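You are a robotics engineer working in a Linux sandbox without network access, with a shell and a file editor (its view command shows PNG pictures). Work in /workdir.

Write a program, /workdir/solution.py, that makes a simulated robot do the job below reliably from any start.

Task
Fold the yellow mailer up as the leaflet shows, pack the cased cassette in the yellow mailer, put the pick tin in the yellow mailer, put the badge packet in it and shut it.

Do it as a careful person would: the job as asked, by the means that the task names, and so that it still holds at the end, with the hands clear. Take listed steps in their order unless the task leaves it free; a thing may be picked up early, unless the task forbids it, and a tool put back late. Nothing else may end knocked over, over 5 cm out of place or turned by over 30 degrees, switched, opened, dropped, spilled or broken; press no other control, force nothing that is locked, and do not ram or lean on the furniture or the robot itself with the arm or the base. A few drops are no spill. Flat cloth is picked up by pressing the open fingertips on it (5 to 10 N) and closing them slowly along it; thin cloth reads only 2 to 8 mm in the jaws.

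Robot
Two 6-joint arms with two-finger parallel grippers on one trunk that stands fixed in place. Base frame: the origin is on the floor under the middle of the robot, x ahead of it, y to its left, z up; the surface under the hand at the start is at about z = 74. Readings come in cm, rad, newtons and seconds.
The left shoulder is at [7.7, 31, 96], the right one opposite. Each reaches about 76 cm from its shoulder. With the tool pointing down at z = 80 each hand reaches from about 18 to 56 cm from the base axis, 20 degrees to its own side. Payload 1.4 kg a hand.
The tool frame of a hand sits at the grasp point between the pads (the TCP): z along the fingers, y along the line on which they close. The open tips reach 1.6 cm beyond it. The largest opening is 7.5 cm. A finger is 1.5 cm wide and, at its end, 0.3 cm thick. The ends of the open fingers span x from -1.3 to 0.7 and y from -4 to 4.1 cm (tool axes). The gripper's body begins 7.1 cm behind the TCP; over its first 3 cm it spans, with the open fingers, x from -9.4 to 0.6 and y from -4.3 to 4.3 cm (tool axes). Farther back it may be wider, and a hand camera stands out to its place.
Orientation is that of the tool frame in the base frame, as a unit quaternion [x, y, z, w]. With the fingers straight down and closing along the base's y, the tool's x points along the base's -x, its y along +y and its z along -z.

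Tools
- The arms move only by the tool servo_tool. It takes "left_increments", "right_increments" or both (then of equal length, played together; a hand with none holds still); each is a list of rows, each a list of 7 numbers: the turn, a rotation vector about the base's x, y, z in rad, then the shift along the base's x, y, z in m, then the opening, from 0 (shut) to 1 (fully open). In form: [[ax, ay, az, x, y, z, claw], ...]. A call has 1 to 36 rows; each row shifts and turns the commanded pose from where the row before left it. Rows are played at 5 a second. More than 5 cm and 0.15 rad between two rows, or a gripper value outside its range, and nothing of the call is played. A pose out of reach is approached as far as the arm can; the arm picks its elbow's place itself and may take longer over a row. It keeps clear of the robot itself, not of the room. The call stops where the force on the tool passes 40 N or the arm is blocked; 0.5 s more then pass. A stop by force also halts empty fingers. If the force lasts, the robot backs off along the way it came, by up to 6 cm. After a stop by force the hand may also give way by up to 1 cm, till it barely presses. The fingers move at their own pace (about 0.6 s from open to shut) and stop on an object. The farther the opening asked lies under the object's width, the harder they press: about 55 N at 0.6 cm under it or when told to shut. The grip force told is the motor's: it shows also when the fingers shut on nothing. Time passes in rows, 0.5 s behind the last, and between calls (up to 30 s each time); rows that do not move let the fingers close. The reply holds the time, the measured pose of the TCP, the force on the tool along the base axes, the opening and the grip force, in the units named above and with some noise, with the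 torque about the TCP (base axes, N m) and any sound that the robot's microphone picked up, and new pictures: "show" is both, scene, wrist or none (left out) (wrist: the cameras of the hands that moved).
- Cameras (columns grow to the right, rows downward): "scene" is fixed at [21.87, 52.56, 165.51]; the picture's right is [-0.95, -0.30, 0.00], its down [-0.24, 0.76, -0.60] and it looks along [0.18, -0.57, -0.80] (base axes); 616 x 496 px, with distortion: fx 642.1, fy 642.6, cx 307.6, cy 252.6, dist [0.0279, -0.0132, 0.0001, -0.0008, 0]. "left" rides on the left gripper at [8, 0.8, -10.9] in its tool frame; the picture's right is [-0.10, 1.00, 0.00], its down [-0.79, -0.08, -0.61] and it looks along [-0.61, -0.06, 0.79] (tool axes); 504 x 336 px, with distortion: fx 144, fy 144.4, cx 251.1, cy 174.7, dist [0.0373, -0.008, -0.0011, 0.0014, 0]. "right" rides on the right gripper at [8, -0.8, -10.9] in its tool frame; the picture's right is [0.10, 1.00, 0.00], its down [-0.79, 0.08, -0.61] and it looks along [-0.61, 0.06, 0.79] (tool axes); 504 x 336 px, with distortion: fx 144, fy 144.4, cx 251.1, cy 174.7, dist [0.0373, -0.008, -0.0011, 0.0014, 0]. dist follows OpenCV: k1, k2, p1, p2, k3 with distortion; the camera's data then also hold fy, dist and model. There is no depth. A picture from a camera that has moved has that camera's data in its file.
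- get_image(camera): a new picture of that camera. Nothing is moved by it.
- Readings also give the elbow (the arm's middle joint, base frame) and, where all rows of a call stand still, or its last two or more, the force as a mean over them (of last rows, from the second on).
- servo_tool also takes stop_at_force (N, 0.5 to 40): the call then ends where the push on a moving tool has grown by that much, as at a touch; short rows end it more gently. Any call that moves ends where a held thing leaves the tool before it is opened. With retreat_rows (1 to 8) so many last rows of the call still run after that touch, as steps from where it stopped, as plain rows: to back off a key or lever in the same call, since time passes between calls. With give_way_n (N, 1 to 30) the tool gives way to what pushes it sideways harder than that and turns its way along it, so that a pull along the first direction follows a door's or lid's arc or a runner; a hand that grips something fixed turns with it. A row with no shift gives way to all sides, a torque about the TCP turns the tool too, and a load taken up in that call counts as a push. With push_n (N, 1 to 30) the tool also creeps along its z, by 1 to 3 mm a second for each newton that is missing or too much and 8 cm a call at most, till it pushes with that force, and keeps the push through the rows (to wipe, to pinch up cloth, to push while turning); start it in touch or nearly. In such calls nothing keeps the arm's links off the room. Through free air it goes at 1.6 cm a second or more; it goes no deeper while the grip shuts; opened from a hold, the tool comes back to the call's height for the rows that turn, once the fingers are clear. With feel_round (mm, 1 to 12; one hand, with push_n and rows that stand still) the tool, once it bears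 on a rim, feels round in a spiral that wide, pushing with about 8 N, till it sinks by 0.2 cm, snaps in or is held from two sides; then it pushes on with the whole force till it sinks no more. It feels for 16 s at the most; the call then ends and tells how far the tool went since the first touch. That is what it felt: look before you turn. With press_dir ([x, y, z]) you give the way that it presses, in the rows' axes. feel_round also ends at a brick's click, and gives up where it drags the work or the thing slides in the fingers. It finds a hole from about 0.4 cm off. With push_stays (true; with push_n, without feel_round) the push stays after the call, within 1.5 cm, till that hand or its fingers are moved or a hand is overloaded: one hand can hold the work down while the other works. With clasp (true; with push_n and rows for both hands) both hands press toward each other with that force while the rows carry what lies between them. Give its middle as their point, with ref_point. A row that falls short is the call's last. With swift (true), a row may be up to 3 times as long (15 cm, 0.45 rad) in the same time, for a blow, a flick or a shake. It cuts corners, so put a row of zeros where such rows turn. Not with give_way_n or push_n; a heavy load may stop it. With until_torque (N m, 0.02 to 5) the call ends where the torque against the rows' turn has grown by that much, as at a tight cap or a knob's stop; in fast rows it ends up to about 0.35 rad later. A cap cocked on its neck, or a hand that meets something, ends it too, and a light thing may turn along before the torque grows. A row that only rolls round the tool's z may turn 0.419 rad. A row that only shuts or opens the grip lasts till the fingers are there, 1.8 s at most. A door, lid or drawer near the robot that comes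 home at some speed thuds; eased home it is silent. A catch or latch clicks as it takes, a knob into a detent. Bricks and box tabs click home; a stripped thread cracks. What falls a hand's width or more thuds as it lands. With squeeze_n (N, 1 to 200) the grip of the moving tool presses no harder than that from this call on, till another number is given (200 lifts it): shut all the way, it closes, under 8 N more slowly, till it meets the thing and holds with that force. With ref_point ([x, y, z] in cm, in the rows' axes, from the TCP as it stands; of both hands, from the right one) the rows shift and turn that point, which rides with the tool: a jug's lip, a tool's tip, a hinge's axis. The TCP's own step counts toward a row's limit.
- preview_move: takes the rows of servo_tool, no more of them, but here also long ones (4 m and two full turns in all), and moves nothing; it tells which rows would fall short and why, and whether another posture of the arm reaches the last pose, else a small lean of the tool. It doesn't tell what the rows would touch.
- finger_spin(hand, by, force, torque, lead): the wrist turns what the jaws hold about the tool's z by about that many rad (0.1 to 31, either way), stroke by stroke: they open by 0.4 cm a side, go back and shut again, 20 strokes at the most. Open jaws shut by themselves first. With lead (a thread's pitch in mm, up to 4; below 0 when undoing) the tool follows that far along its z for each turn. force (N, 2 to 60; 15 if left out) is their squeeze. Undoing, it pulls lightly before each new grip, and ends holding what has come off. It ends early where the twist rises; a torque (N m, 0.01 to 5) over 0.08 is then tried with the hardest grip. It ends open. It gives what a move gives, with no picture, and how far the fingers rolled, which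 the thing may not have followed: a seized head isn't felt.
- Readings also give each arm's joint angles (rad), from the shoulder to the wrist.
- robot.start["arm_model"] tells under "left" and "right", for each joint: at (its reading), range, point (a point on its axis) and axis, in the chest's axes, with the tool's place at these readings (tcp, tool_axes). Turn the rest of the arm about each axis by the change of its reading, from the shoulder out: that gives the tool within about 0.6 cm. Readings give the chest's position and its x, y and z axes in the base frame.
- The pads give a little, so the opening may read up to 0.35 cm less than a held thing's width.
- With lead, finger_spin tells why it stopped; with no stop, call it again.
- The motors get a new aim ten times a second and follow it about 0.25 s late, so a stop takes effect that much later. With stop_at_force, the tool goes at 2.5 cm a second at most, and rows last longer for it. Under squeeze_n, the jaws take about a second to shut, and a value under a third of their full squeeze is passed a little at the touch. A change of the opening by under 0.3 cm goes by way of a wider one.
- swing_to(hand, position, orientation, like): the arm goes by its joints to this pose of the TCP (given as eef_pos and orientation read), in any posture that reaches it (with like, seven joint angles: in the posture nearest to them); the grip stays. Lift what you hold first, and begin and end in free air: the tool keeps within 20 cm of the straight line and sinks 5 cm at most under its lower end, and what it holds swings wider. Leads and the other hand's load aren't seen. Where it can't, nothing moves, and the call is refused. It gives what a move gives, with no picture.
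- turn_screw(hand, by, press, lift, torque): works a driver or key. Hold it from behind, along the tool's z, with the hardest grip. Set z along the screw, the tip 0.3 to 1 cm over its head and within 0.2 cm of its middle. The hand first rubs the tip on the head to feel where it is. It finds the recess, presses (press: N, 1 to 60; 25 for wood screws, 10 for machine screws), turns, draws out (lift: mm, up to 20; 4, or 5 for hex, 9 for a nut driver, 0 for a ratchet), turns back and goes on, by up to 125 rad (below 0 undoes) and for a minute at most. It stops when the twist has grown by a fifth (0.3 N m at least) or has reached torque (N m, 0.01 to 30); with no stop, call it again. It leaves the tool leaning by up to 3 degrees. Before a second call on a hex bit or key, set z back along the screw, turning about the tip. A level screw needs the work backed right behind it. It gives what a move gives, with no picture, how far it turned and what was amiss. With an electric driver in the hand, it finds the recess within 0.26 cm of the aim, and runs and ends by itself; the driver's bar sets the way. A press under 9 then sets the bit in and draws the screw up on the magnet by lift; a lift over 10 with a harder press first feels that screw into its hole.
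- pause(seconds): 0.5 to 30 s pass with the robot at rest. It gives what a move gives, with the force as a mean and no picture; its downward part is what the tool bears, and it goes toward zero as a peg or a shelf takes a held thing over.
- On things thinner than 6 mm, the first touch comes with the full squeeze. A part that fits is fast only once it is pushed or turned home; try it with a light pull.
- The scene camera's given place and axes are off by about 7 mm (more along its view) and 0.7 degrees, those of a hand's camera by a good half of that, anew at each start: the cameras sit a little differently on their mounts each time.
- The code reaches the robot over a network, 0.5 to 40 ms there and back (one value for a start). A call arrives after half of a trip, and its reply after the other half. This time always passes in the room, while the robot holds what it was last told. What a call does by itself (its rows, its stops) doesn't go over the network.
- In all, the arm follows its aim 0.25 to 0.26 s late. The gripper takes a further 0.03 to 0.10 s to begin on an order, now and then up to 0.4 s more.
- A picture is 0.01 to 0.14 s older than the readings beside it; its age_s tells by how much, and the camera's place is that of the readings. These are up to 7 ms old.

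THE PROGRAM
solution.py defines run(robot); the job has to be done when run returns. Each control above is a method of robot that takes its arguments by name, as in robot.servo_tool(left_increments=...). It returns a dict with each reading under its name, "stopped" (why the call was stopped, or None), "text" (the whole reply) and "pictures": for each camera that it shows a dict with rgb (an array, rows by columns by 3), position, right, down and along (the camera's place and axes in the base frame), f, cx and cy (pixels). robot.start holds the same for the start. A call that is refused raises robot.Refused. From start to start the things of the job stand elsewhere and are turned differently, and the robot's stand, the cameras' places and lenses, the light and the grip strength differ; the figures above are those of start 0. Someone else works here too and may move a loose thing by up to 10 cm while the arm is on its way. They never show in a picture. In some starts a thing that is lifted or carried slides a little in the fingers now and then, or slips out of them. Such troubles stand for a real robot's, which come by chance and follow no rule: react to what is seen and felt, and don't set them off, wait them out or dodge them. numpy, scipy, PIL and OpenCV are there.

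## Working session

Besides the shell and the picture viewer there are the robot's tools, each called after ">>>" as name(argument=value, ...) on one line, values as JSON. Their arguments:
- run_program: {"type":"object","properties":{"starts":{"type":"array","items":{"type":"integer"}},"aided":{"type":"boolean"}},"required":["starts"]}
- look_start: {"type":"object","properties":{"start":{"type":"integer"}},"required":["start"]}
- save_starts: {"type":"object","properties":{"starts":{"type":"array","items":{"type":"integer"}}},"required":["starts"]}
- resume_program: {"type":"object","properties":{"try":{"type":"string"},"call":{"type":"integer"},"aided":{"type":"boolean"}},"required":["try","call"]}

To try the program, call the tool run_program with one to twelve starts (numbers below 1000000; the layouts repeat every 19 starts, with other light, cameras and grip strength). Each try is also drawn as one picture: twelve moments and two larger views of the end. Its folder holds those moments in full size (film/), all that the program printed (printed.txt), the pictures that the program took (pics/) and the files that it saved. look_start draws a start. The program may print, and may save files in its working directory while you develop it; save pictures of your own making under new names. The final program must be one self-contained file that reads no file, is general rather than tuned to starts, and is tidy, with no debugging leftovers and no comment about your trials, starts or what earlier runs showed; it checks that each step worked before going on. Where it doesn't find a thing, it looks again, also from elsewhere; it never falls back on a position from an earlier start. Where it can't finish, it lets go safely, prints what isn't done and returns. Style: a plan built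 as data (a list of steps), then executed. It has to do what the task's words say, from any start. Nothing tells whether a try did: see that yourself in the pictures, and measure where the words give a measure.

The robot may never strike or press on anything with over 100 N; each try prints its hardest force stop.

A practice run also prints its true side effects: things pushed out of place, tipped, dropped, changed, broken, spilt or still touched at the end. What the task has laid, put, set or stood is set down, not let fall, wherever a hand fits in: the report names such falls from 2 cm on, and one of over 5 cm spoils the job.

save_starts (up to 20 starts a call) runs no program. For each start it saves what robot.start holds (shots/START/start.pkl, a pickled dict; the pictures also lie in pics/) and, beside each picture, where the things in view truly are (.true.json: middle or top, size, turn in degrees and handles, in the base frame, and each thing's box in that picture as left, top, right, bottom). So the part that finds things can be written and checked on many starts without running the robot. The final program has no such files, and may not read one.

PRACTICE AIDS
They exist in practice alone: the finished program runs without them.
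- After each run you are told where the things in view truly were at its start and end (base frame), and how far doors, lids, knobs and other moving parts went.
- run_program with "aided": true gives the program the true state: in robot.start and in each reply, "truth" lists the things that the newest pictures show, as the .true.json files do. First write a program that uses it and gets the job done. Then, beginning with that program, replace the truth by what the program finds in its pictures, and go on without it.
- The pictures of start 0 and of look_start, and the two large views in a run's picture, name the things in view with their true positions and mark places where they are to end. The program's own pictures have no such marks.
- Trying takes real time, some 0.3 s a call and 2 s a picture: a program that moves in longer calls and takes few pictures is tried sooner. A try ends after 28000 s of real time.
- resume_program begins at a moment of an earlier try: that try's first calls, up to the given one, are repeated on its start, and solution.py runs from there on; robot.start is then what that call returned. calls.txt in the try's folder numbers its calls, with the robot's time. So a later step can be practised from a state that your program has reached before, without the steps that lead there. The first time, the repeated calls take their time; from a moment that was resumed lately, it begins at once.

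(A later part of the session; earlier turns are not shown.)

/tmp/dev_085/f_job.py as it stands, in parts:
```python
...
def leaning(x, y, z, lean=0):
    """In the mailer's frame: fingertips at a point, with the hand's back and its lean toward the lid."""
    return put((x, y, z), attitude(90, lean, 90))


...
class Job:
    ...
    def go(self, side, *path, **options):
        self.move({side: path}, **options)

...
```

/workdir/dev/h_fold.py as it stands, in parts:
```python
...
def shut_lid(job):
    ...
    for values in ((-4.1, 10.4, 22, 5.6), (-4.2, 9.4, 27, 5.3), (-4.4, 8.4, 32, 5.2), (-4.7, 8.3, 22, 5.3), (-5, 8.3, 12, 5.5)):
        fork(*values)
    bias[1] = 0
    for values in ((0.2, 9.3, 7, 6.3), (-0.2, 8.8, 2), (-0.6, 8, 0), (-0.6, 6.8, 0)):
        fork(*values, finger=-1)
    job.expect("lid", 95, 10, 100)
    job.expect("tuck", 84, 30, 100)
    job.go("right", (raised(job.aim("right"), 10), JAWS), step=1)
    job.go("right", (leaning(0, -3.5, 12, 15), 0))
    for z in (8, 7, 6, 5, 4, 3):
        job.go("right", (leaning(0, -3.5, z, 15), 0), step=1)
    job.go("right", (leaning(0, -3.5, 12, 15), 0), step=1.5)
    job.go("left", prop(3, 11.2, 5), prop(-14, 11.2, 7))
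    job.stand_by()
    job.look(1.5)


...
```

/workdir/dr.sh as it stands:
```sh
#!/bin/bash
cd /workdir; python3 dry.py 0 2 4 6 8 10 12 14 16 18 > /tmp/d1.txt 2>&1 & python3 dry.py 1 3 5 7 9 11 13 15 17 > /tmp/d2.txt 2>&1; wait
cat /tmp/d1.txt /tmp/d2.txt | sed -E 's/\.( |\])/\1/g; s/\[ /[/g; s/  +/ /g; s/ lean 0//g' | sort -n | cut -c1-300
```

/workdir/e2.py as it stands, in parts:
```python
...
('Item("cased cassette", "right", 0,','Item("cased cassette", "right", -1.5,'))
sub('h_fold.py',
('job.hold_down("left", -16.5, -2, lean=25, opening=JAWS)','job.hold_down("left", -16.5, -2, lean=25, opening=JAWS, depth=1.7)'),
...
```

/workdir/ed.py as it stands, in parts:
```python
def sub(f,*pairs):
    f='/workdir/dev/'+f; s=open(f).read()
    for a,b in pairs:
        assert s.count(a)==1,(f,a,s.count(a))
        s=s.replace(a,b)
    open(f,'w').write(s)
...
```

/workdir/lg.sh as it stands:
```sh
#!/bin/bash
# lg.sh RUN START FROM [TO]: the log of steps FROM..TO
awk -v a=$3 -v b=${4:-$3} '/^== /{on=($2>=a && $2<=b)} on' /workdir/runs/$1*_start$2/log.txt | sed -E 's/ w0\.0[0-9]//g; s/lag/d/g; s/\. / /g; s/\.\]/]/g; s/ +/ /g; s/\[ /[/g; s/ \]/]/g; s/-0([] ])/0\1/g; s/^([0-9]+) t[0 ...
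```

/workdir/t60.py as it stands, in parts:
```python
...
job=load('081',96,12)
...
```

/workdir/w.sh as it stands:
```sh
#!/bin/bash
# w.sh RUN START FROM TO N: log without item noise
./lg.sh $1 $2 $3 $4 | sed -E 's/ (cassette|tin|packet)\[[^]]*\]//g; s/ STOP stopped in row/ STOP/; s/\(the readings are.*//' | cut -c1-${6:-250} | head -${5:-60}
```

```bash
cd /workdir; ./w.sh 087 142 22 23 70 230
```

```text
== 22 fold the lid's wings in call 462 t 630
 LOOK0 pics..3 ok 0.85/918 0.4s M[40.9 -1.3 73.7 -91.3] err[-0.2 -0.2 -0.3] 
466 1978 R[16.8 6.9 18.4] d[0 -0.2 -0.1] F[-1 -3 -1] w5.00 L[-16.7 6.8 18.4] d[-0.1 -0.1 0] F[1 -2 0] w4.97 M[41.1 -1.1 74.1 -91 0]
 LOOK1 pics..6 ok 0.89/688 0.5s M[40.8 -1.3 73.8 -91] err[-0.3 -0.2 0] 
470 1980 R[13.4 7.8 15.2] d[-0.1 -0.3 -0.3] F[1 -5 1] w5.00 L[-13.3 7.6 15.2] d[0 -0.1 -0.3] F[-1 -2 1] w4.97
471 1981 R[13.3 7.2 15] d[-0.1 -0.4 -0.1] F[-1 -2 1] w0.19 L[-13.3 6.8 15.1] d[0 0 -0.1] F[0 -2 1] w0.21 | rlw=9 llw=7
 preview left hand would fall short: row 8, 9, 10 (row 8: the arm would meet the other arm; short by 0.9 cm and 0.087 r
 preview left hand would fall short: row 8, 9 (row 8: the arm would meet the other arm; short by 0.5 cm and 0.052 rad; 
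 preview every row is in reach
475 1988 R[8.1 -1.2 11.5] d[-0.2 -0.4 -0.1] F[0 1 2] w0.19 L[-7.7 -1.3 11.6] d[-0.2 -0.2 -0.2] F[-2 0 -2] w0.18 | rlw=92 llw=92 M[41.6 -1.3 74.2 -91 0]
476 1990>1962 R[15.2 -4.9 13.6] d[0 -0.1 0.1] F[-1 -1 -5] w2.48 | rlw=86 lid=35
477 1963>1059 R[22.8 -6.1 17.2] d[0 -0.1 0] F[0 -1 0] w3.97
478 1991 R[2.5 -0.9 22.3] d[0 -0.1 -0.1] F[7 -7 -4]
479 1992 R[2.5 -1.8 18.2] d[0 -0.2 -0.1] F[-1 3 1] | tuck=53
480 1993>1962 L[-15.1 -5.1 13.5] d[-0.1 0 0.2] F[4 3 -2] w2.48 | llw=87
481 1963>1059 L[-19.2 -6.9 17.2] d[0 0 0] F[0 -5 -2] w3.99
482 1994 R[2.4 -6.1 11.2] d[0.1 -0.3 -0.7] F[0 0 3] | lid=64 tuck=68
483 1995 R[2.6 -6.3 19.1] d[-0.1 -0.1 0.5] F[1 -2 -2] | lid=45 tuck=45
484 1996>1059 R[22.9 -6.1 17.3] d[-0.1 -0.1 -0.1] F[-2 6 2] w4.04 L[-19.3 -6.9 17.3] d[0.1 -0.1 0] F[0 -1 0] w3.99
 LOOK2 pics..9 ok 0.85/883 2.3s M[41.4 -1.5 73.7 -90.7] err[-0.3 -0.2 -0.7] lid=44(45) tuck=43(45) rlw=89(88) llw=86(88)
== 23 shut the lid call 487 t 663
 LOOK3 pics..12 ok 0.85/885 0.5s M[41.4 -1.5 73.7 -90.7] err[-0.3 -0.2 -0.7] 
491 2045 L[3 11.2 5.4] d[0.1 0 -0.3] F[-3 -7 2] w5.48
492 2046 L[3 9.8 5.4] d[0 -0.6 -0.3] F[2 5 -1] w5.48 M[40.6 -1.3 74.1 -90 0]
493 2047>2037 R[-0.5 -2.2 22.3] d[-0.1 -0.2 -0.1] F[6 -5 -3] w7.50
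 LOOK4 pics..15 ok 0.76/384 0.6s M[40.2 -1.5 73.9 -90.3] err[-0.4 -0.2 -0.3] 
497 2049>2037 R[-0.6 -2.1 17.2] d[-0.1 -0.4 -0.3] F[1 1 2] w7.50 | tuck=56
498 2051>2037 R[-0.6 -2.7 15.6] d[0 -0.3 -0.4] F[-4 6 2] w7.50 | lid=50 tuck=64
499 2051>2037 R[-0.5 -2.4 14] d[-0.2 0.1 -0.6] F[1 -1 2] w7.50 | tuck=75
500 2051>2037 R[-0.5 -1.6 12.3] d[-0.2 0.7 -0.3] F[2 -4 1] w7.50 | lid=55 tuck=91
501 2051>2037 R[-0.4 -1.1 11.9] d[-0.2 0.9 -0.1] F[3 -6 2] w7.50 | tuck=97
502 2053>2037 R[-0.7 -1.1 11.5] d[0 0.3 -0.1] F[-2 2 2] w5.37 | tuck=111
503 2053>2037 R[-0.8 -1.2 11] d[0.1 -0.2 -0.4] F[-1 1 1] w5.32 g2 | lid=58
504 2053>2037 R[-0.9 -1.5 10.4] d[0.2 -0.7 -0.8] F[-1 0 1] w5.12 g3 | lid=62 tuck=117
505 2053>2037 R[-1 -2 10.3] d[0.3 -0.8 -1.4] F[0 0 6] w5.65 g2 | tuck=104
506 2053>2037 R[-1.1 -2.3 9.5] d[0.4 -0.9 -1.5] F[5 -5 3] w5.49 g1 | lid=74 tuck=95
507 2056>2037 R[-1.2 -2.1 9.2] d[0.5 -0.8 -1.3] F[4 -6 2] w6.28 | lid=78
508 2056>2037 R[-1.3 -2.6 9] d[0.6 -1.8 -1.6] F[4 -5 3] w7.49
509 2056>2037 R[-1.5 -3.2 8.3] d[0.7 -2.5 -1.8] F[2 -4 4] w7.49 | lid=87 tuck=90
510 2056>2037 R[-1.5 -3.6 7.2] d[0.8 -2.9 -2.2] F[-1 3 6] w7.49 | lid=97 tuck=82
511 2059 R[-0.2 -6.4 14.8] d[-0.4 -0.3 0.3] F[4 -4 -3] w7.49 M[39.2 -1.7 74.1 -90 0]
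512 2060 R[-0.1 -3.4 12.3] d[0 0 -0.3] F[4 -3 0]
513 2062 R[-0.1 -3.4 8.5] d[0.1 0 -0.5] F[-2 3 2]
514 2062 R[0 -3.4 7.4] d[0 0 -0.4] F[5 -4 1]
515 2062 R[0 -3.4 7.3] d[0 -0.1 -1.3] F[0 0 5]
516 2062 R[0 -3.4 7.2] d[0 -0.1 -2.2] F[-1 0 11]
517 2062 R[0 -3.4 7.1] d[0 -0.1 -3.1] F[-1 -1 16]
518 2062 R[0 -3.4 7] d[-0.1 -0.1 -4] F[0 -1 20]
519 2063 R[0.1 -3.5 11.7] d[-0.1 0.1 0.3] F[2 -3 -3]
520 2064 L[-14.1 11.3 6.7] d[0.2 -0.1 0.3] F[0 10 -2] w5.48
521 2065>1059 R[22.8 -6 17.1] d[-0.2 -0.3 -0.1] F[-1 1 1] w4.00 L[-19.6 -6.3 16.8] d[0.1 -0.1 0.3] F[0 0 -1] w3.99
 LOOK5 pics..18 ok 0.94/817 1.7s M[38.8 -1.9 73.8 -90] err[-0.4 -0.2 0] lid=97(96) tuck=80(82)
# ALL DONE t 711.3
```

```bash
cd /workdir; ./lg.sh 085 142 19 19 | cut -c1-230; ./lg.sh 085 142 20 23 | grep -o "tin\[[^]]*\]" | head
```

```text
== 19 pack the pick tin call 384 t 541
 SEARCH pick tin pics..134 0.85 [57.7 21.2 74.8 100.1] size[7.1 4.7 1.6] err[-0.5 0 0 0.1]
387 1373>1001 L[-24.3 17.5 8.2] d[-0.1 -0.1 -0.3] F[0 -2 -1] w7.44
 FIT pick tin pics..135 0.88 [57.9 20.9 74.8 96.6] size[7.1 4.7 1.6] err[-0.3 -0.3 0 -3.4]
389 1482>1382 L[-24.1 17.7 7] d[0 -0.1 -0.2] F[-1 -6 0] w7.44
390 1383>1395 L[-24.2 17.6 5.3] d[0.1 0 -0.4] F[1 0 2] w7.44
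391 1383>1395 L[-24.2 17.7 3.4] d[0.1 -0.1 -0.6] F[1 0 1] w7.44
392 1383>1395 L[-24.1 17.7 1.3] d[0 0 -0.4] F[0 1 1] w7.44
393 1482>1386 L[-24.1 17.4 0.9] d[0 0.2 0] F[-1 -2 0] w4.64 g21
394 1482>1387 L[-24.3 17.4 4.2] d[0.2 0.2 0.7] F[1 -10 -1] w4.64 g21 tin[58 21.2 78.2 98 0]
395 1484 L[-19 -4.3 11.9] d[0 0.1 0] F[-3 -1 0] w4.64 g21 tin[36.7 16.3 86.1 -179 0]
 LOOK36 pics..138 ok 0.81/779 0.5s M[39.9 -3 73.8 -90.7] err[-0.4 -0.2 -0.7] 
399 1488>1404 L[3.1 -2.2 11] d[0.1 0.1 -0.1] F[-6 -4 -1] w4.64 g21 tin[38.5 -5.8 85 -180 0]
400 1406>1395 L[3.3 -1.8 5.2] d[-0.1 0.1 -0.3] F[1 1 0] w4.64 g21 tin[38.7 -6 79.1 -180 0]
401 1406>1395 L[3.3 -1.8 3.3] d[-0.1 0.1 -0.3] F[0 -1 1] w4.64 g21 tin[38.7 -6.1 77.2 -180 0]
402 1406>1395 L[3.3 -1.8 1.3] d[-0.1 0.2 -0.4] F[1 1 0] w4.64 g21 tin[38.7 -6 75.2 -180 0]
403 1493 L[3.3 -0.5 1.2] d[-0.1 0.2 -0.2] F[-6 -6 2] w4.64 g21 cassette[44.1 -0.9 77.7 94 90] tin[39.9 -6 75.1 -180 0]
404 1494>1411 L[3.3 -0.5 1.2] d[-0.1 0.1 -0.3] F[-2 0 1] w5.69
405 1494>1412 L[3.2 -2.3 10.5] d[0 0.1 0.4] F[-2 -1 -2] w5.69
406 1495>1460 L[0.1 -1.8 12.3] d[-0.1 -0.1 -0.3] F[-4 -4 0] w3.96
 LOOK37 pics..141 ok 0.84/898 0.5s M[39.7 -3.2 73.9 -89.3] err[-0.4 -0.1 -0.3] 
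410 1495>1464 L[-15.9 -4.1 13.9] d[-0.1 0.1 0.1] F[1 2 0] w3.96
411 1465>1055 L[-21.2 -5.3 17.1] d[-0.1 -0.2 0] F[4 5 1] w3.96
tin[40.6 -4.3 75.2 179 1]
tin[40.5 -4 75.1 173 0]
tin[41.5 -3.8 75.1 179 0]
```

```bash
cd /workdir; python3 - <<'E'
exec(open('/workdir/ed.py').read())
sub('h_fold.py',("""    job.go("right", (leaning(0, -3.5, 12, 15), 0))
    for z in (8, 7, 6, 5, 4, 3):
        job.go("right", (leaning(0, -3.5, z, 15), 0), step=1)
    job.go("right", (leaning(0, -3.5, 12, 15), 0), step=1.5)
""","""    job.go("right", (leaning(0, -3, 13, 15), 0))
    job.go("right", (leaning(0, -3, 3, 15), 0), step=1, rest=3)
    job.go("right", (leaning(0, -3, 13, 15), 0), step=1.5)
"""))
E
(./dr.sh 2>&1 | tail -22 | cut -c1-150); ./mk.sh dev
```

```text
0 x 20.5 1783 real mid -6 [3cas [45 -39]->[36 -39]] [3tin [65 20]->[60 17] lean 40] [7cas [36 -39]->[48 -36]] 23:hands 0.7
1 x 30.0 1717 real mid 2 [3cas [44 -31]->[37 -30]] [7cas [37 -30]->[52 -30]] 23:hands 0.7
2 x 30.5 1884 real DRAW[69 10] mid -8 [3cas [56 -41]->[37 -40] lean 15] [3tin [47 21]->[40 24]] [3pac [63 12]->[60 18] lean 40] [7cas [37 -41]->[49 -3
3 x 16.5 1779 real mid -6 [3pac [37 21]->[24 24]] [3tin [40 9]->[53 21]] 23:hands 0.7
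4 x 14.5 1800 real mid -6 [3cas [52 -38]->[32 -39] lean 15] [3pac [28 20]->[51 25]] [3tin [49 8]->[56 17] lean 15] [7cas [33 -39]->[48 -38]] 23:hands 
5 x 20.5 1699 real mid -6 [3pac [51 20]->[51 26]] [7cas [35 -38]->[51 -34]] 23:hands 0.7
6 x 17.0 1769 real mid -4 [3cas [50 -36]->[34 -36]] [3tin [27 22]->[28 28]] [7cas [34 -36]->[46 -36]] 23:hands 0.7
7 x 26.5 1753 real mid -6 [3tin [45 19]->[33 26]] [3pac [34 5]->[58 20]] 23:hands 0.7
8 x 30.0 1714 real mid 2 [3cas [57 -31]->[36 -32] lean 30] [7cas [37 -32]->[52 -32]] 23:hands 0.7
9 x 25.0 1718 real mid -6 [3pac [42 17]->[31 26]] [3tin [51 10]->[58 21] lean 15] 23:hands 0.7
10 x 15.5 1756 real mid 2 [3cas [44 -30]->[31 -30]] [3pac [34 33]->[34 33]] [7cas [31 -30]->[46 -28]] 23:hands 0.7
11 x 23.0 1804 real mid -4 [3cas [49 -35]->[36 -36]] [3tin [42 25]->[43 27]] [3pac [33 21]->[30 26]] [7cas [36 -36]->[51 -33]] 23:hands 0.7
12 x 20.0 1726 real mid -4 [3cas [41 -32]->[27 -33]] [7cas [27 -33]->[52 -33]] 23:hands 0.7
13 x 18.0 1737 real mid 0 [3pac [22 34]->[24 32] lean 20] [3tin [50 20]->[55 27]] 23:hands 0.7
14 x 30.5 1837 real DRAW[70 14] mid -4 [3pac [51 26]->[51 27]] [3tin [62 14]->[59 18] lean 40] [7cas [47 -42]->[48 -42]] 23:hands 0.7
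15 x 22.5 1720 real mid 2 [3pac [39 22]->[30 32]] [3tin [56 13]->[59 21] lean 30] 23:hands 0.7
16 x 30.0 1704 real mid -6 [3tin [47 17]->[37 26]] [3pac [38 5]->[59 22] lean 15] 23:hands 0.7
17 x 18.5 5 real FAIL 1 there is no room round the pick tin [('gather', 115), ('free_up', 110)] 
18 x 16.5 1706 real mid -4 [3tin [38 18]->[52 27]] [3pac [51 8]->[56 17] lean 15] 23:hands 0.7
```

>>> run_program(starts=[154,155,156,157,158,159,160,161,162,163,169,172], aided=true)

```text
start 154: the program ran to its end; ended at 729 s after 546 calls; force stops 0; side effects: none; picture: runs/088_start154/film.png
truly, at the start (base frame, cm): yellow mailer middle [39.2, -10.0, 74.1], turned -94.0 degrees; cased cassette middle [56.4, -41.2, 77.4], turned 9.0 degrees; yellow mailer inside top [39.6, -10.0, 74.3], turned -94.0 degrees; pick tin middle [47.0, 20.6, 74.8], turned 130.0 degrees; badge packet middle [68.9, 9.6, 74.8], turned -46.0 degrees; yellow mailer right outer wall middle [38.2, -23.0, 74.1], turned to -0.0 degrees (shut 90.0, open 0.0); yellow mailer right wall top middle [37.9, -27.0, 74.1], turned to 0.0 degrees (shut 90.0, open 0.0); yellow mailer right front ear middle [28.9, -20.9, 74.1], turned to -0.0 degrees (shut 90.0, open 0.0); yellow mailer right inner wall middle [37.6, -30.9, 74.1], turned to 0.0 degrees (shut 90.0, open 0.0); yellow mailer left front ear middle [30.7, 2.3, 74.1], turned to -0.0 degrees (shut 90.0, open 0.0); yellow mailer right back ear middle [47.7, -22.3, 74.1], turned to 0.0 degrees (shut 90.0, open 0.0); yellow mailer front wall middle [29.7, -9.3, 74.1], turned to -0.0 degrees (shut 90.0, open 0.0); yellow mailer left wall top middle [40.5, 6.9, 74.1], turned to 0.0 degrees (shut 90.0, open 0.0); yellow mailer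 left outer wall middle [40.2, 2.9, 74.1], turned to -0.0 degrees (shut 90.0, open 0.0); yellow mailer back wall middle [48.7, -10.7, 74.1], turned to -0.0 degrees (shut 90.0, open 0.0); yellow mailer left inner wall middle [40.8, 10.8, 74.1], turned to 0.0 degrees (shut 90.0, open 0.0)
truly, at the end (base frame, cm): yellow mailer left wall top middle [38.1, 6.7, 81.5], turned to 85.7 degrees (shut 90.0, open 0.0); yellow mailer right wall top middle [38.5, -11.4, 81.5], turned to 88.2 degrees (shut 90.0, open 0.0); yellow mailer left front ear middle [34.5, 6.6, 77.9], turned to 89.5 degrees (shut 90.0, open 0.0); yellow mailer left outer wall middle [38.1, 7.0, 77.8], turned to 89.6 degrees (shut 90.0, open 0.0); yellow mailer left lid wing middle [39.0, 5.9, 78.6], turned to 89.2 degrees (shut 90.0, open 0.0); yellow mailer left inner wall middle [38.1, 6.3, 77.9], turned to 93.7 degrees (shut 90.0, open 0.0); yellow mailer right front ear middle [34.9, -11.4, 77.9], turned to 89.5 degrees (shut 90.0, open 0.0); yellow mailer right outer wall middle [38.5, -11.7, 77.8], turned to 89.6 degrees (shut 90.0, open 0.0); yellow mailer left back ear middle [41.7, 6.7, 77.9], turned to 89.5 degrees (shut 90.0, open 0.0); yellow mailer right inner wall middle [38.4, -11.0, 77.9], turned to 91.5 degrees (shut 90.0, open 0.0); yellow mailer right lid wing middle [39.4, -10.6, 78.6], turned to 88.8 degrees (shut 90.0, open 0.0); yellow mailer lid middle [39.1, -2.3, 81.3], turned to 96.7 degrees (shut 90.0, open 0.0); blue plug middle [40.4, 32.7, 74.6], turned 0.0 degrees; purple plug middle [43.4, 31.1, 74.6], turned 0.0 degrees; yellow mailer tuck flap middle [33.0, -2.5, 77.9], turned to 82.2 degrees (shut 90.0, open 0.0); yellow mailer front wall middle [32.1, -2.5, 77.8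], turned to 85.6 degrees (shut 90.0, open 0.0)
truly, parts that move: yellow mailer right outer wall turns from 90 (shut) to 0 (open) degrees: -0 at the start, -0.6 to 90.4 on the way, 89.6 at the end; yellow mailer right wall top turns from 90 (shut) to 0 (open) degrees: 0 at the start, -0.2 to 99.3 on the way, 88.2 at the end; yellow mailer right front ear turns from 90 (shut) to 0 (open) degrees: -0 at the start, -21.3 to 164.4 on the way, 89.5 at the end; yellow mailer right inner wall turns from 90 (shut) to 0 (open) degrees: 0 at the start, -0.1 to 120.9 on the way, 91.5 at the end; yellow mailer left front ear turns from 90 (shut) to 0 (open) degrees: -0 at the start, -21.3 to 165.6 on the way, 89.5 at the end; yellow mailer right back ear turns from 90 (shut) to 0 (open) degrees: 0 at the start, 0 to 172 on the way, 89.5 at the end; yellow mailer front wall turns from 90 (shut) to 0 (open) degrees: -0 at the start, -0 to 144.3 on the way, 85.6 at the end; yellow mailer left wall top turns from 90 (shut) to 0 (open) degrees: 0 at the start, -0.5 to 98.7 on the way, 85.7 at the end
ALL DONE t 729.3

start 155: the program ran to its end; ended at 725 s after 526 calls; force stops 1, the hardest at 40 N; side effects: none; picture: runs/088_start155/film.png
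truly, at the start (base frame, cm): yellow mailer middle [27.0, -15.1, 74.1], turned -89.0 degrees; cased cassette middle [37.3, -47.9, 77.4], turned -34.0 degrees; yellow mailer inside top [27.4, -15.1, 74.3], turned -89.0 degrees; pick tin middle [40.1, 9.1, 74.8], turned 110.0 degrees; badge packet middle [36.6, 20.7, 74.8], turned -138.0 degrees; yellow mailer left wall top middle [26.8, 1.9, 74.1], turned to 0.0 degrees (shut 90.0, open 0.0); yellow mailer right outer wall middle [27.2, -28.1, 74.1], turned to -0.0 degrees (shut 90.0, open 0.0); yellow mailer left outer wall middle [26.8, -2.1, 74.1], turned to -0.0 degrees (shut 90.0, open 0.0); yellow mailer left inner wall middle [26.7, 5.8, 74.1], turned to 0.0 degrees (shut 90.0, open 0.0); yellow mailer right wall top middle [27.2, -32.1, 74.1], turned to 0.0 degrees (shut 90.0, open 0.0); yellow mailer right inner wall middle [27.3, -36.0, 74.1], turned to 0.0 degrees (shut 90.0, open 0.0); yellow mailer right back ear middle [36.6, -26.6, 74.1], turned to 0.0 degrees (shut 90.0, open 0.0); yellow mailer left back ear middle [36.2, -3.3, 74.1], turned to 0.0 degrees (shut 90.0, open 0.0); yellow mailer right front ear middle [17.7, -26.9, 74.1], turned to -0.0 degrees (shut 90.0, open 0.0); yellow mailer left front ear middle [17.4, -3.6, 74.1], turned to -0.0 degrees (shut 90.0, open 0.0); yellow mailer back wall middle [36.6, -15.0, 74.1], turned to -0.0 degrees (shut 90.0, open 0.0)
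truly, at the end (base frame, cm): yellow mailer left wall top middle [38.5, 7.7, 81.5], turned to 85.6 degrees (shut 90.0, open 0.0); yellow mailer left front ear middle [35.0, 7.7, 77.8], turned to 89.5 degrees (shut 90.0, open 0.0); yellow mailer right wall top middle [38.4, -10.4, 81.5], turned to 86.2 degrees (shut 90.0, open 0.0); yellow mailer left outer wall middle [38.5, 8.0, 77.8], turned to 89.6 degrees (shut 90.0, open 0.0); yellow mailer left lid wing middle [39.4, 6.9, 78.6], turned to 89.2 degrees (shut 90.0, open 0.0); yellow mailer left inner wall middle [38.5, 7.3, 77.9], turned to 93.8 degrees (shut 90.0, open 0.0); yellow mailer right front ear middle [34.9, -10.4, 77.8], turned to 89.5 degrees (shut 90.0, open 0.0); yellow mailer right outer wall middle [38.4, -10.7, 77.8], turned to 89.6 degrees (shut 90.0, open 0.0); yellow mailer right inner wall middle [38.4, -10.0, 77.9], turned to 93.3 degrees (shut 90.0, open 0.0); yellow mailer right lid wing middle [39.3, -9.6, 78.6], turned to 89.2 degrees (shut 90.0, open 0.0); purple plug middle [28.4, 31.1, 74.6], turned 0.0 degrees; yellow mailer lid middle [39.3, -1.4, 81.3], turned to 96.5 degrees (shut 90.0, open 0.0); yellow mailer tuck flap middle [33.2, -1.3, 77.9], turned to 82.4 degrees (shut 90.0, open 0.0); yellow mailer front wall middle [32.3, -1.3, 77.8], turned to 85.8 degrees (shut 90.0, open 0.0); blue plug middle [25.4, 32.7, 74.6], turned 0.0 degrees; yellow mailer back wall middle [44.7, -1.4, 77.8], turned to 84.7 degrees (shut 90.0, open 0.0)
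truly, parts that move: yellow mailer left wall top turns from 90 (shut) to 0 (open) degrees: 0 at the start, -0.4 to 98.9 on the way, 85.6 at the end; yellow mailer right outer wall turns from 90 (shut) to 0 (open) degrees: -0 at the start, -0.1 to 90.4 on the way, 89.6 at the end; yellow mailer left outer wall turns from 90 (shut) to 0 (open) degrees: -0 at the start, -0.8 to 90.4 on the way, 89.6 at the end; yellow mailer left inner wall turns from 90 (shut) to 0 (open) degrees: 0 at the start, 0 to 119.9 on the way, 93.8 at the end; yellow mailer right wall top turns from 90 (shut) to 0 (open) degrees: 0 at the start, 0 to 90.5 on the way, 86.2 at the end; yellow mailer right inner wall turns from 90 (shut) to 0 (open) degrees: 0 at the start, -0.1 to 119.9 on the way, 93.3 at the end; yellow mailer right back ear turns from 90 (shut) to 0 (open) degrees: 0 at the start, 0 to 172 on the way, 89.5 at the end; yellow mailer left back ear turns from 90 (shut) to 0 (open) degrees: 0 at the start, 0 to 172 on the way, 89.5 at the end
Trouble (stand the front wall up): the arms stopped in row 9 (right hand): the force on the tool passed its limit at 40 N (the readings are from after the stop); the commanded pose is now the measured one.
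Not yet done: stand the front wall up.
Trouble (shut the lid): the arms fell short with the right hand.
ALL DONE t 725.2

start 156: the program ran to its end; ended at 736 s after 534 calls; force stops 0; side effects: none; picture: runs/088_start156/film.png
truly, at the start (base frame, cm): yellow mailer middle [30.5, -8.9, 74.1], turned -103.0 degrees; cased cassette middle [52.4, -37.8, 77.4], turned 16.0 degrees; yellow mailer inside top [30.9, -9.0, 74.3], turned -103.0 degrees; pick tin middle [49.7, 8.4, 74.8], turned 4.0 degrees; badge packet middle [28.0, 20.5, 74.8], turned -3.0 degrees; yellow mailer left front ear middle [24.0, 4.6, 74.1], turned to -0.0 degrees (shut 90.0, open 0.0); yellow mailer right outer wall middle [27.5, -21.5, 74.1], turned to -0.0 degrees (shut 90.0, open 0.0); yellow mailer left wall top middle [34.4, 7.7, 74.1], turned to 0.0 degrees (shut 90.0, open 0.0); yellow mailer left outer wall middle [33.5, 3.8, 74.1], turned to -0.0 degrees (shut 90.0, open 0.0); yellow mailer right wall top middle [26.6, -25.4, 74.1], turned to 0.0 degrees (shut 90.0, open 0.0); yellow mailer left inner wall middle [35.3, 11.5, 74.1], turned to 0.0 degrees (shut 90.0, open 0.0); yellow mailer right back ear middle [37.0, -22.4, 74.1], turned to 0.0 degrees (shut 90.0, open 0.0); yellow mailer right front ear middle [18.7, -18.0, 74.1], turned to -0.0 degrees (shut 90.0, open 0.0); yellow mailer right inner wall middle [25.7, -29.2, 74.1], turned to 0.0 degrees (shut 90.0, open 0.0); yellow mailer back wall middle [39.8, -11.1, 74.1], turned to -0.0 degrees (shut 90.0, open 0.0); yellow mailer front wall middle [21.2, -6.7, 74.1], turned to -0.0 degrees (shut 90.0, open 0.0)
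truly, at the end (base frame, cm): yellow mailer left wall top middle [38.7, 7.5, 81.5], turned to 86.0 degrees (shut 90.0, open 0.0); yellow mailer right wall top middle [39.4, -10.5, 81.5], turned to 87.0 degrees (shut 90.0, open 0.0); yellow mailer left front ear middle [35.3, 7.4, 77.8], turned to 89.5 degrees (shut 90.0, open 0.0); yellow mailer left outer wall middle [38.7, 7.8, 77.8], turned to 89.6 degrees (shut 90.0, open 0.0); yellow mailer left lid wing middle [39.7, 6.7, 78.6], turned to 89.2 degrees (shut 90.0, open 0.0); yellow mailer left inner wall middle [38.8, 7.1, 77.9], turned to 93.5 degrees (shut 90.0, open 0.0); yellow mailer right front ear middle [35.9, -10.7, 77.8], turned to 89.5 degrees (shut 90.0, open 0.0); yellow mailer right outer wall middle [39.4, -10.9, 77.8], turned to 89.6 degrees (shut 90.0, open 0.0); yellow mailer right inner wall middle [39.4, -10.2, 77.9], turned to 92.4 degrees (shut 90.0, open 0.0); yellow mailer right lid wing middle [40.3, -9.7, 78.6], turned to 89.2 degrees (shut 90.0, open 0.0); purple plug middle [28.4, 31.1, 74.6], turned 0.0 degrees; yellow mailer lid middle [39.9, -1.5, 81.3], turned to 96.7 degrees (shut 90.0, open 0.0); yellow mailer tuck flap middle [33.8, -1.7, 77.9], turned to 82.2 degrees (shut 90.0, open 0.0); yellow mailer front wall middle [32.9, -1.8, 77.8], turned to 86.1 degrees (shut 90.0, open 0.0); blue plug middle [25.4, 32.7, 74.6], turned 0.0 degrees; yellow mailer back wall middle [45.3, -1.3, 77.8], turned to 84.5 degrees (shut 90.0, open 0.0)
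truly, parts that move: yellow mailer left front ear turns from 90 (shut) to 0 (open) degrees: -0 at the start, -23.6 to 166 on the way, 89.5 at the end; yellow mailer right outer wall turns from 90 (shut) to 0 (open) degrees: -0 at the start, -0.1 to 90.4 on the way, 89.6 at the end; yellow mailer left wall top turns from 90 (shut) to 0 (open) degrees: 0 at the start, -0.2 to 99.2 on the way, 86 at the end; yellow mailer left outer wall turns from 90 (shut) to 0 (open) degrees: -0 at the start, -0.3 to 90.4 on the way, 89.6 at the end; yellow mailer right wall top turns from 90 (shut) to 0 (open) degrees: 0 at the start, -0.1 to 90.6 on the way, 87 at the end; yellow mailer left inner wall turns from 90 (shut) to 0 (open) degrees: 0 at the start, -0.1 to 119.7 on the way, 93.5 at the end; yellow mailer right back ear turns from 90 (shut) to 0 (open) degrees: 0 at the start, 0 to 172 on the way, 89.5 at the end; yellow mailer right front ear turns from 90 (shut) to 0 (open) degrees: -0 at the start, -23.6 to 163.7 on the way, 89.5 at the end
ALL DONE t 735.4

start 157: the program ran to its end; ended at 665 s after 502 calls; force stops 1, the hardest at 40 N; side effects: none; picture: runs/088_start157/film.png
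truly, at the start (base frame, cm): yellow mailer middle [36.1, -8.6, 74.1], turned -93.0 degrees; cased cassette middle [34.6, -37.5, 77.4], turned -16.0 degrees; yellow mailer inside top [36.5, -8.6, 74.3], turned -93.0 degrees; pick tin middle [32.4, 27.2, 74.8], turned 105.0 degrees; badge packet middle [51.2, 19.6, 74.8], turned -42.0 degrees; yellow mailer left front ear middle [27.2, 3.5, 74.1], turned to -0.0 degrees (shut 90.0, open 0.0); yellow mailer left wall top middle [36.9, 8.4, 74.1], turned to 0.0 degrees (shut 90.0, open 0.0); yellow mailer left outer wall middle [36.7, 4.4, 74.1], turned to -0.0 degrees (shut 90.0, open 0.0); yellow mailer left inner wall middle [37.1, 12.3, 74.1], turned to 0.0 degrees (shut 90.0, open 0.0); yellow mailer right front ear middle [26.1, -19.8, 74.1], turned to -0.0 degrees (shut 90.0, open 0.0); yellow mailer front wall middle [26.6, -8.2, 74.1], turned to -0.0 degrees (shut 90.0, open 0.0); yellow mailer right outer wall middle [35.5, -21.6, 74.1], turned to -0.0 degrees (shut 90.0, open 0.0); yellow mailer right wall top middle [35.3, -25.6, 74.1], turned to 0.0 degrees (shut 90.0, open 0.0); yellow mailer right inner wall middle [35.1, -29.5, 74.1], turned to 0.0 degrees (shut 90.0, open 0.0); yellow mailer right back ear middle [44.9, -20.7, 74.1], turned to 0.0 degrees (shut 90.0, open 0.0); yellow mailer back wall middle [45.7, -9.1, 74.1], turned to -0.0 degrees (shut 90.0, open 0.0)
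truly, at the end (base frame, cm): yellow mailer left wall top middle [37.8, 8.1, 81.5], turned to 86.3 degrees (shut 90.0, open 0.0); yellow mailer right wall top middle [38.4, -10.0, 81.5], turned to 89.2 degrees (shut 90.0, open 0.0); yellow mailer left front ear middle [34.3, 8.0, 77.9], turned to 89.5 degrees (shut 90.0, open 0.0); yellow mailer left outer wall middle [37.8, 8.4, 77.8], turned to 89.6 degrees (shut 90.0, open 0.0); yellow mailer left lid wing middle [38.8, 7.3, 78.6], turned to 89.2 degrees (shut 90.0, open 0.0); yellow mailer left inner wall middle [37.8, 7.7, 77.9], turned to 93.1 degrees (shut 90.0, open 0.0); yellow mailer right front ear middle [34.9, -10.1, 77.9], turned to 89.5 degrees (shut 90.0, open 0.0); yellow mailer right outer wall middle [38.4, -10.3, 77.8], turned to 89.6 degrees (shut 90.0, open 0.0); yellow mailer right inner wall middle [38.4, -9.6, 77.9], turned to 90.2 degrees (shut 90.0, open 0.0); yellow mailer right lid wing middle [39.3, -9.1, 78.6], turned to 89.2 degrees (shut 90.0, open 0.0); yellow mailer lid middle [39.0, -0.9, 81.3], turned to 96.6 degrees (shut 90.0, open 0.0); yellow mailer tuck flap middle [32.9, -1.1, 77.9], turned to 82.2 degrees (shut 90.0, open 0.0); yellow mailer front wall middle [31.9, -1.1, 77.8], turned to 85.7 degrees (shut 90.0, open 0.0); yellow mailer back wall middle [44.4, -0.7, 77.8], turned to 84.6 degrees (shut 90.0, open 0.0); purple plug middle [33.4, 41.1, 74.6], turned 0.0 degrees; blue plug middle [30.4, 42.7, 74.6], turned 0.0 degrees
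truly, parts that move: yellow mailer left front ear turns from 90 (shut) to 0 (open) degrees: -0 at the start, -17.7 to 166.4 on the way, 89.5 at the end; yellow mailer left wall top turns from 90 (shut) to 0 (open) degrees: 0 at the start, -0.1 to 99 on the way, 86.3 at the end; yellow mailer left outer wall turns from 90 (shut) to 0 (open) degrees: -0 at the start, -1 to 90.4 on the way, 89.6 at the end; yellow mailer left inner wall turns from 90 (shut) to 0 (open) degrees: 0 at the start, -0.1 to 120.3 on the way, 93.1 at the end; yellow mailer right front ear turns from 90 (shut) to 0 (open) degrees: -0 at the start, -17.7 to 165.8 on the way, 89.5 at the end; yellow mailer front wall turns from 90 (shut) to 0 (open) degrees: -0 at the start, -0 to 142.9 on the way, 85.7 at the end; yellow mailer right outer wall turns from 90 (shut) to 0 (open) degrees: -0 at the start, -0.1 to 90.4 on the way, 89.6 at the end; yellow mailer right wall top turns from 90 (shut) to 0 (open) degrees: 0 at the start, -0.3 to 98.7 on the way, 89.2 at the end
ALL DONE t 664.8

start 158: the program ran to its end; ended at 756 s after 555 calls; force stops 1, the hardest at 40 N; side effects: none; picture: runs/088_start158/film.png
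truly, at the start (base frame, cm): yellow mailer middle [32.6, -3.9, 74.1], turned -103.0 degrees; cased cassette middle [50.3, -36.3, 77.4], turned -44.0 degrees; yellow mailer inside top [33.0, -3.9, 74.3], turned -103.0 degrees; pick tin middle [27.3, 22.3, 74.8], turned -118.0 degrees; badge packet middle [37.1, 27.4, 74.8], turned -1.0 degrees; yellow mailer right outer wall middle [29.5, -16.5, 74.1], turned to -0.0 degrees (shut 90.0, open 0.0); yellow mailer right wall top middle [28.6, -20.4, 74.1], turned to 0.0 degrees (shut 90.0, open 0.0); yellow mailer right back ear middle [39.0, -17.4, 74.1], turned to 0.0 degrees (shut 90.0, open 0.0); yellow mailer right front ear middle [20.7, -13.0, 74.1], turned to -0.0 degrees (shut 90.0, open 0.0); yellow mailer right inner wall middle [27.7, -24.2, 74.1], turned to 0.0 degrees (shut 90.0, open 0.0); yellow mailer back wall middle [41.9, -6.1, 74.1], turned to -0.0 degrees (shut 90.0, open 0.0); yellow mailer front wall middle [23.3, -1.6, 74.1], turned to -0.0 degrees (shut 90.0, open 0.0); yellow mailer left front ear middle [26.1, 9.7, 74.1], turned to -0.0 degrees (shut 90.0, open 0.0); yellow mailer right lid wing middle [48.4, -18.9, 74.1], turned to 0.0 degrees (shut 90.0, open 0.0); yellow mailer lid middle [51.0, -8.3, 74.1], turned to -0.0 degrees (shut 90.0, open 0.0); yellow mailer left outer wall middle [35.6, 8.8, 74.1], turned to -0.0 degrees (shut 90.0, open 0.0)
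truly, at the end (base frame, cm): yellow mailer left wall top middle [37.6, 7.9, 81.5], turned to 86.2 degrees (shut 90.0, open 0.0); yellow mailer left front ear middle [34.1, 7.8, 77.9], turned to 89.5 degrees (shut 90.0, open 0.0); yellow mailer right wall top middle [37.8, -10.2, 81.5], turned to 88.4 degrees (shut 90.0, open 0.0); yellow mailer left outer wall middle [37.6, 8.2, 77.8], turned to 89.6 degrees (shut 90.0, open 0.0); yellow mailer left lid wing middle [38.5, 7.1, 78.6], turned to 89.2 degrees (shut 90.0, open 0.0); yellow mailer left inner wall middle [37.6, 7.5, 77.9], turned to 93.2 degrees (shut 90.0, open 0.0); yellow mailer left back ear middle [41.2, 7.9, 77.9], turned to 89.5 degrees (shut 90.0, open 0.0); yellow mailer right front ear middle [34.2, -10.2, 77.9], turned to 89.5 degrees (shut 90.0, open 0.0); yellow mailer right outer wall middle [37.8, -10.5, 77.8], turned to 89.6 degrees (shut 90.0, open 0.0); yellow mailer right inner wall middle [37.8, -9.8, 77.9], turned to 91.2 degrees (shut 90.0, open 0.0); yellow mailer right lid wing middle [38.7, -9.4, 78.6], turned to 89.0 degrees (shut 90.0, open 0.0); yellow mailer lid middle [38.5, -1.2, 81.3], turned to 96.6 degrees (shut 90.0, open 0.0); yellow mailer tuck flap middle [32.5, -1.2, 77.9], turned to 82.3 degrees (shut 90.0, open 0.0); yellow mailer front wall middle [31.5, -1.2, 77.8], turned to 85.4 degrees (shut 90.0, open 0.0); yellow mailer back wall middle [44.0, -1.1, 77.8], turned to 84.6 degrees (shut 90.0, open 0.0); purple plug middle [28.4, 41.1, 74.6], turned 0.0 degrees
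truly, parts that move: yellow mailer right outer wall turns from 90 (shut) to 0 (open) degrees: -0 at the start, -1.1 to 90.4 on the way, 89.6 at the end; yellow mailer right wall top turns from 90 (shut) to 0 (open) degrees: 0 at the start, -0.6 to 98.7 on the way, 88.4 at the end; yellow mailer right back ear turns from 90 (shut) to 0 (open) degrees: 0 at the start, 0 to 172 on the way, 89.5 at the end; yellow mailer right front ear turns from 90 (shut) to 0 (open) degrees: -0 at the start, -22.3 to 164.3 on the way, 89.5 at the end; yellow mailer right inner wall turns from 90 (shut) to 0 (open) degrees: 0 at the start, -0.1 to 116.1 on the way, 91.2 at the end; yellow mailer back wall turns from 90 (shut) to 0 (open) degrees: -0 at the start, -0 to 92.3 on the way, 84.6 at the end; yellow mailer front wall turns from 90 (shut) to 0 (open) degrees: -0 at the start, -0 to 144.6 on the way, 85.4 at the end; yellow mailer left front ear turns from 90 (shut) to 0 (open) degrees: -0 at the start, -22.3 to 163.8 on the way, 89.5 at the end
Not yet done: stand the front wall up.
ALL DONE t 756.2

start 159: the program ran to its end; ended at 565 s after 433 calls; force stops 3, the hardest at 40 N; side effects: none; picture: runs/088_start159/film.png
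truly, at the start (base frame, cm): yellow mailer middle [44.4, -14.5, 74.1], turned -124.0 degrees; cased cassette middle [45.0, -46.0, 77.4], turned -12.0 degrees; yellow mailer inside top [44.7, -14.7, 74.3], turned -124.0 degrees; pick tin middle [44.7, 19.3, 74.8], turned -133.0 degrees; badge packet middle [33.5, 5.5, 74.8], turned -17.0 degrees; yellow mailer right front ear middle [30.1, -18.9, 74.1], turned to -0.0 degrees (shut 90.0, open 0.0); yellow mailer right outer wall middle [37.1, -25.3, 74.1], turned to -0.0 degrees (shut 90.0, open 0.0); yellow mailer right wall top middle [34.9, -28.6, 74.1], turned to 0.0 degrees (shut 90.0, open 0.0); yellow mailer right inner wall middle [32.7, -31.8, 74.1], turned to 0.0 degrees (shut 90.0, open 0.0); yellow mailer left front ear middle [43.2, 0.4, 74.1], turned to -0.0 degrees (shut 90.0, open 0.0); yellow mailer front wall middle [36.5, -9.2, 74.1], turned to -0.0 degrees (shut 90.0, open 0.0); yellow mailer right back ear middle [45.6, -29.4, 74.1], turned to 0.0 degrees (shut 90.0, open 0.0); yellow mailer back wall middle [52.3, -19.9, 74.1], turned to -0.0 degrees (shut 90.0, open 0.0); yellow mailer left outer wall middle [51.7, -3.8, 74.1], turned to -0.0 degrees (shut 90.0, open 0.0); yellow mailer left wall top middle [54.0, -0.5, 74.1], turned to 0.0 degrees (shut 90.0, open 0.0); yellow mailer left inner wall middle [56.2, 2.8, 74.1], turned to 0.0 degrees (shut 90.0, open 0.0)
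truly, at the end (base frame, cm): yellow mailer middle [32.9, -7.2, 74.1], turned -82.0 degrees; cased cassette middle [45.0, -46.0, 77.4], turned -12.0 degrees; yellow mailer inside top [33.3, -7.1, 74.3], turned -82.0 degrees; pick tin middle [31.2, 25.2, 74.8], turned -179.0 degrees; badge packet middle [56.2, 21.1, 74.8], turned -59.0 degrees; yellow mailer left lid wing middle [37.8, 4.5, 87.2], turned to -1.4 degrees (shut 90.0, open 0.0); yellow mailer right lid wing middle [40.6, -17.2, 87.2], turned to 0.0 degrees (shut 90.0, open 0.0); yellow mailer left wall top middle [31.7, 1.8, 81.5], turned to 89.6 degrees (shut 90.0, open 0.0); yellow mailer right front ear middle [30.7, -16.5, 77.8], turned to 90.9 degrees (shut 90.0, open 0.0); yellow mailer right inner wall middle [35.6, -27.9, 74.2], turned to 0.1 degrees (shut 90.0, open 0.0); yellow mailer right wall top middle [35.1, -24.0, 74.2], turned to -0.0 degrees (shut 90.0, open 0.0); yellow mailer left outer wall middle [31.7, 2.1, 77.8], turned to 89.6 degrees (shut 90.0, open 0.0); yellow mailer right back ear middle [37.4, -15.7, 77.7], turned to 88.4 degrees (shut 90.0, open 0.0); yellow mailer left back ear middle [35.0, 2.2, 77.7], turned to 89.5 degrees (shut 90.0, open 0.0); yellow mailer left inner wall middle [31.8, 1.4, 77.9], turned to 89.9 degrees (shut 90.0, open 0.0); yellow mailer right outer wall middle [34.6, -20.1, 74.2], turned to 0.4 degrees (shut 90.0, open 0.0)
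truly, parts that move: yellow mailer right front ear turns from 90 (shut) to 0 (open) degrees: -0 at the start, -27.9 to 167.2 on the way, 90.9 at the end; yellow mailer right outer wall turns from 90 (shut) to 0 (open) degrees: -0 at the start, -0.3 to 8.2 on the way, 0.4 at the end; yellow mailer right wall top turns from 90 (shut) to 0 (open) degrees: 0 at the start, -0.1 to 0.2 on the way, -0 at the end; yellow mailer right inner wall turns from 90 (shut) to 0 (open) degrees: 0 at the start, -0.1 to 0.1 on the way, 0.1 at the end; yellow mailer left front ear turns from 90 (shut) to 0 (open) degrees: -0 at the start, -27.9 to 164.5 on the way, 89.5 at the end; yellow mailer front wall turns from 90 (shut) to 0 (open) degrees: -0 at the start, -0 to 147 on the way, 87.1 at the end; yellow mailer right back ear turns from 90 (shut) to 0 (open) degrees: 0 at the start, 0 to 172 on the way, 88.4 at the end; yellow mailer back wall turns from 90 (shut) to 0 (open) degrees: -0 at the start, -0 to 92.3 on the way, 88.6 at the end
Not yet done: square the blank up.
Not yet done: square the blank up.
Trouble (stand the front wall up): the arms stopped in row 8 (right hand): the force on the tool passed its limit at 40 N (the readings are from after the stop); the commanded pose is now the measured one.
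Not yet done: stand the front wall up.
Trouble (stand the front wall up): the left fingers read 0.0 cm.
Not yet done: stand the front wall up.
Trouble (roll the right wall in): the arms fell short with the left hand.
Not yet done: roll the right wall in.
Trouble (roll the right wall in): the arms fell short with the left hand.
Not yet done: roll the right wall in.
Trouble (roll the right wall in): the arms stopped in row 5 (left hand): the force on the tool passed its limit at 40 N (the readings are from after the stop) (hand on the robot's body); the commanded pose is now the measured one.
Not yet done: roll the right wall in.
Trouble (roll the right wall in): the arms fell short with the left hand.
Not yet done: roll the right wall in.
Trouble (roll the right wall in): the arms stopped in row 5 (left hand): the force on the tool passed its limit at 40 N (the readings are from after the stop) (hand on the robot's body); the commanded pose is now the measured one.
Not yet done: roll the right wall in.
FAILED at 16 roll the right wall in t 564.9

start 160: the program ran to its end; ended at 725 s after 544 calls; force stops 0; side effects: none; picture: runs/088_start160/film.png
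truly, at the start (base frame, cm): yellow mailer middle [45.3, 2.0, 74.1], turned -57.0 degrees; cased cassette middle [58.3, -30.9, 77.4], turned -14.0 degrees; yellow mailer inside top [45.7, 2.3, 74.3], turned -57.0 degrees; pick tin middle [58.3, 32.5, 74.8], turned 25.0 degrees; badge packet middle [43.7, 35.6, 74.8], turned -179.0 degrees; yellow mailer left inner wall middle [34.0, 19.6, 74.1], turned to 0.0 degrees (shut 90.0, open 0.0); yellow mailer left wall top middle [36.1, 16.3, 74.1], turned to 0.0 degrees (shut 90.0, open 0.0); yellow mailer front wall middle [37.3, -3.1, 74.1], turned to -0.0 degrees (shut 90.0, open 0.0); yellow mailer left outer wall middle [38.3, 13.0, 74.1], turned to -0.0 degrees (shut 90.0, open 0.0); yellow mailer left back ear middle [46.9, 16.9, 74.1], turned to 0.0 degrees (shut 90.0, open 0.0); yellow mailer right front ear middle [43.7, -12.8, 74.1], turned to -0.0 degrees (shut 90.0, open 0.0); yellow mailer left front ear middle [31.1, 6.7, 74.1], turned to -0.0 degrees (shut 90.0, open 0.0); yellow mailer left lid wing middle [55.3, 21.5, 74.1], turned to 0.0 degrees (shut 90.0, open 0.0); yellow mailer right outer wall middle [52.4, -8.9, 74.1], turned to -0.0 degrees (shut 90.0, open 0.0); yellow mailer right wall top middle [54.5, -12.2, 74.1], turned to 0.0 degrees (shut 90.0, open 0.0); yellow mailer back wall middle [53.4, 7.2, 74.1], turned to -0.0 degrees (shut 90.0, open 0.0)
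truly, at the end (base frame, cm): yellow mailer middle [38.2, -1.7, 74.1], turned -88.0 degrees; pick tin middle [38.1, -5.0, 75.1], turned 2.0 degrees; badge packet middle [37.6, 1.4, 75.1], turned -177.0 degrees; yellow mailer left wall top middle [37.8, 7.3, 81.5], turned to 85.7 degrees (shut 90.0, open 0.0); yellow mailer right wall top middle [38.6, -10.8, 81.5], turned to 88.1 degrees (shut 90.0, open 0.0); yellow mailer left lid wing middle [38.5, 6.5, 79.2], turned to 89.1 degrees (shut 90.0, open 0.0); yellow mailer left front ear middle [34.3, 7.1, 77.8], turned to 89.5 degrees (shut 90.0, open 0.0); yellow mailer left outer wall middle [37.8, 7.6, 77.8], turned to 89.6 degrees (shut 90.0, open 0.0); yellow mailer left inner wall middle [37.8, 6.9, 77.9], turned to 93.7 degrees (shut 90.0, open 0.0); yellow mailer right front ear middle [35.1, -10.9, 77.8], turned to 89.5 degrees (shut 90.0, open 0.0); yellow mailer right lid wing middle [39.2, -10.0, 79.2], turned to 89.1 degrees (shut 90.0, open 0.0); yellow mailer right outer wall middle [38.6, -11.1, 77.8], turned to 89.6 degrees (shut 90.0, open 0.0); yellow mailer left back ear middle [41.4, 7.4, 77.9], turned to 89.5 degrees (shut 90.0, open 0.0); yellow mailer right inner wall middle [38.6, -10.4, 77.9], turned to 91.3 degrees (shut 90.0, open 0.0); yellow mailer lid middle [39.0, -1.7, 81.9], turned to 90.4 degrees (shut 90.0, open 0.0); yellow mailer tuck flap middle [32.9, -2.0, 79.1], turned to 87.4 degrees (shut 90.0, open 0.0)
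truly, parts that move: yellow mailer left inner wall turns from 90 (shut) to 0 (open) degrees: 0 at the start, -0.1 to 119.8 on the way, 93.7 at the end; yellow mailer left wall top turns from 90 (shut) to 0 (open) degrees: 0 at the start, 0 to 99.3 on the way, 85.7 at the end; yellow mailer front wall turns from 90 (shut) to 0 (open) degrees: -0 at the start, -0 to 144.7 on the way, 85.9 at the end; yellow mailer left outer wall turns from 90 (shut) to 0 (open) degrees: -0 at the start, -0.1 to 90.4 on the way, 89.6 at the end; yellow mailer left back ear turns from 90 (shut) to 0 (open) degrees: 0 at the start, 0 to 172 on the way, 89.5 at the end; yellow mailer right front ear turns from 90 (shut) to 0 (open) degrees: -0 at the start, -22.2 to 164.1 on the way, 89.5 at the end; yellow mailer left front ear turns from 90 (shut) to 0 (open) degrees: -0 at the start, -22.2 to 162.8 on the way, 89.5 at the end; yellow mailer left lid wing turns from 90 (shut) to 0 (open) degrees: 0 at the start, -2.2 to 93.9 on the way, 89.1 at the end
Not yet done: square the blank up.
Trouble (shut the lid): the arms fell short with the right hand.
ALL DONE t 724.5

start 161: the program ran to its end; ended at 748 s after 565 calls; force stops 2, the hardest at 40 N; side effects: none; picture: runs/088_start161/film.png
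truly, at the start (base frame, cm): yellow mailer middle [39.5, -17.7, 74.1], turned -100.0 degrees; cased cassette middle [36.0, -46.9, 77.4], turned 4.0 degrees; yellow mailer inside top [39.9, -17.7, 74.3], turned -100.0 degrees; pick tin middle [51.8, 9.9, 74.8], turned 173.0 degrees; badge packet middle [41.9, 17.4, 74.8], turned 154.0 degrees; yellow mailer left front ear middle [32.1, -4.6, 74.1], turned to -0.0 degrees (shut 90.0, open 0.0); yellow mailer left inner wall middle [43.0, 2.9, 74.1], turned to 0.0 degrees (shut 90.0, open 0.0); yellow mailer right front ear middle [28.2, -27.6, 74.1], turned to -0.0 degrees (shut 90.0, open 0.0); yellow mailer left wall top middle [42.3, -0.9, 74.1], turned to 0.0 degrees (shut 90.0, open 0.0); yellow mailer left outer wall middle [41.6, -4.9, 74.1], turned to -0.0 degrees (shut 90.0, open 0.0); yellow mailer right outer wall middle [37.3, -30.5, 74.1], turned to -0.0 degrees (shut 90.0, open 0.0); yellow mailer right wall top middle [36.6, -34.4, 74.1], turned to 0.0 degrees (shut 90.0, open 0.0); yellow mailer front wall middle [30.1, -16.1, 74.1], turned to -0.0 degrees (shut 90.0, open 0.0); yellow mailer right inner wall middle [36.0, -38.3, 74.1], turned to 0.0 degrees (shut 90.0, open 0.0); yellow mailer right back ear middle [46.8, -30.7, 74.1], turned to 0.0 degrees (shut 90.0, open 0.0); yellow mailer left back ear middle [50.7, -7.8, 74.1], turned to 0.0 degrees (shut 90.0, open 0.0)
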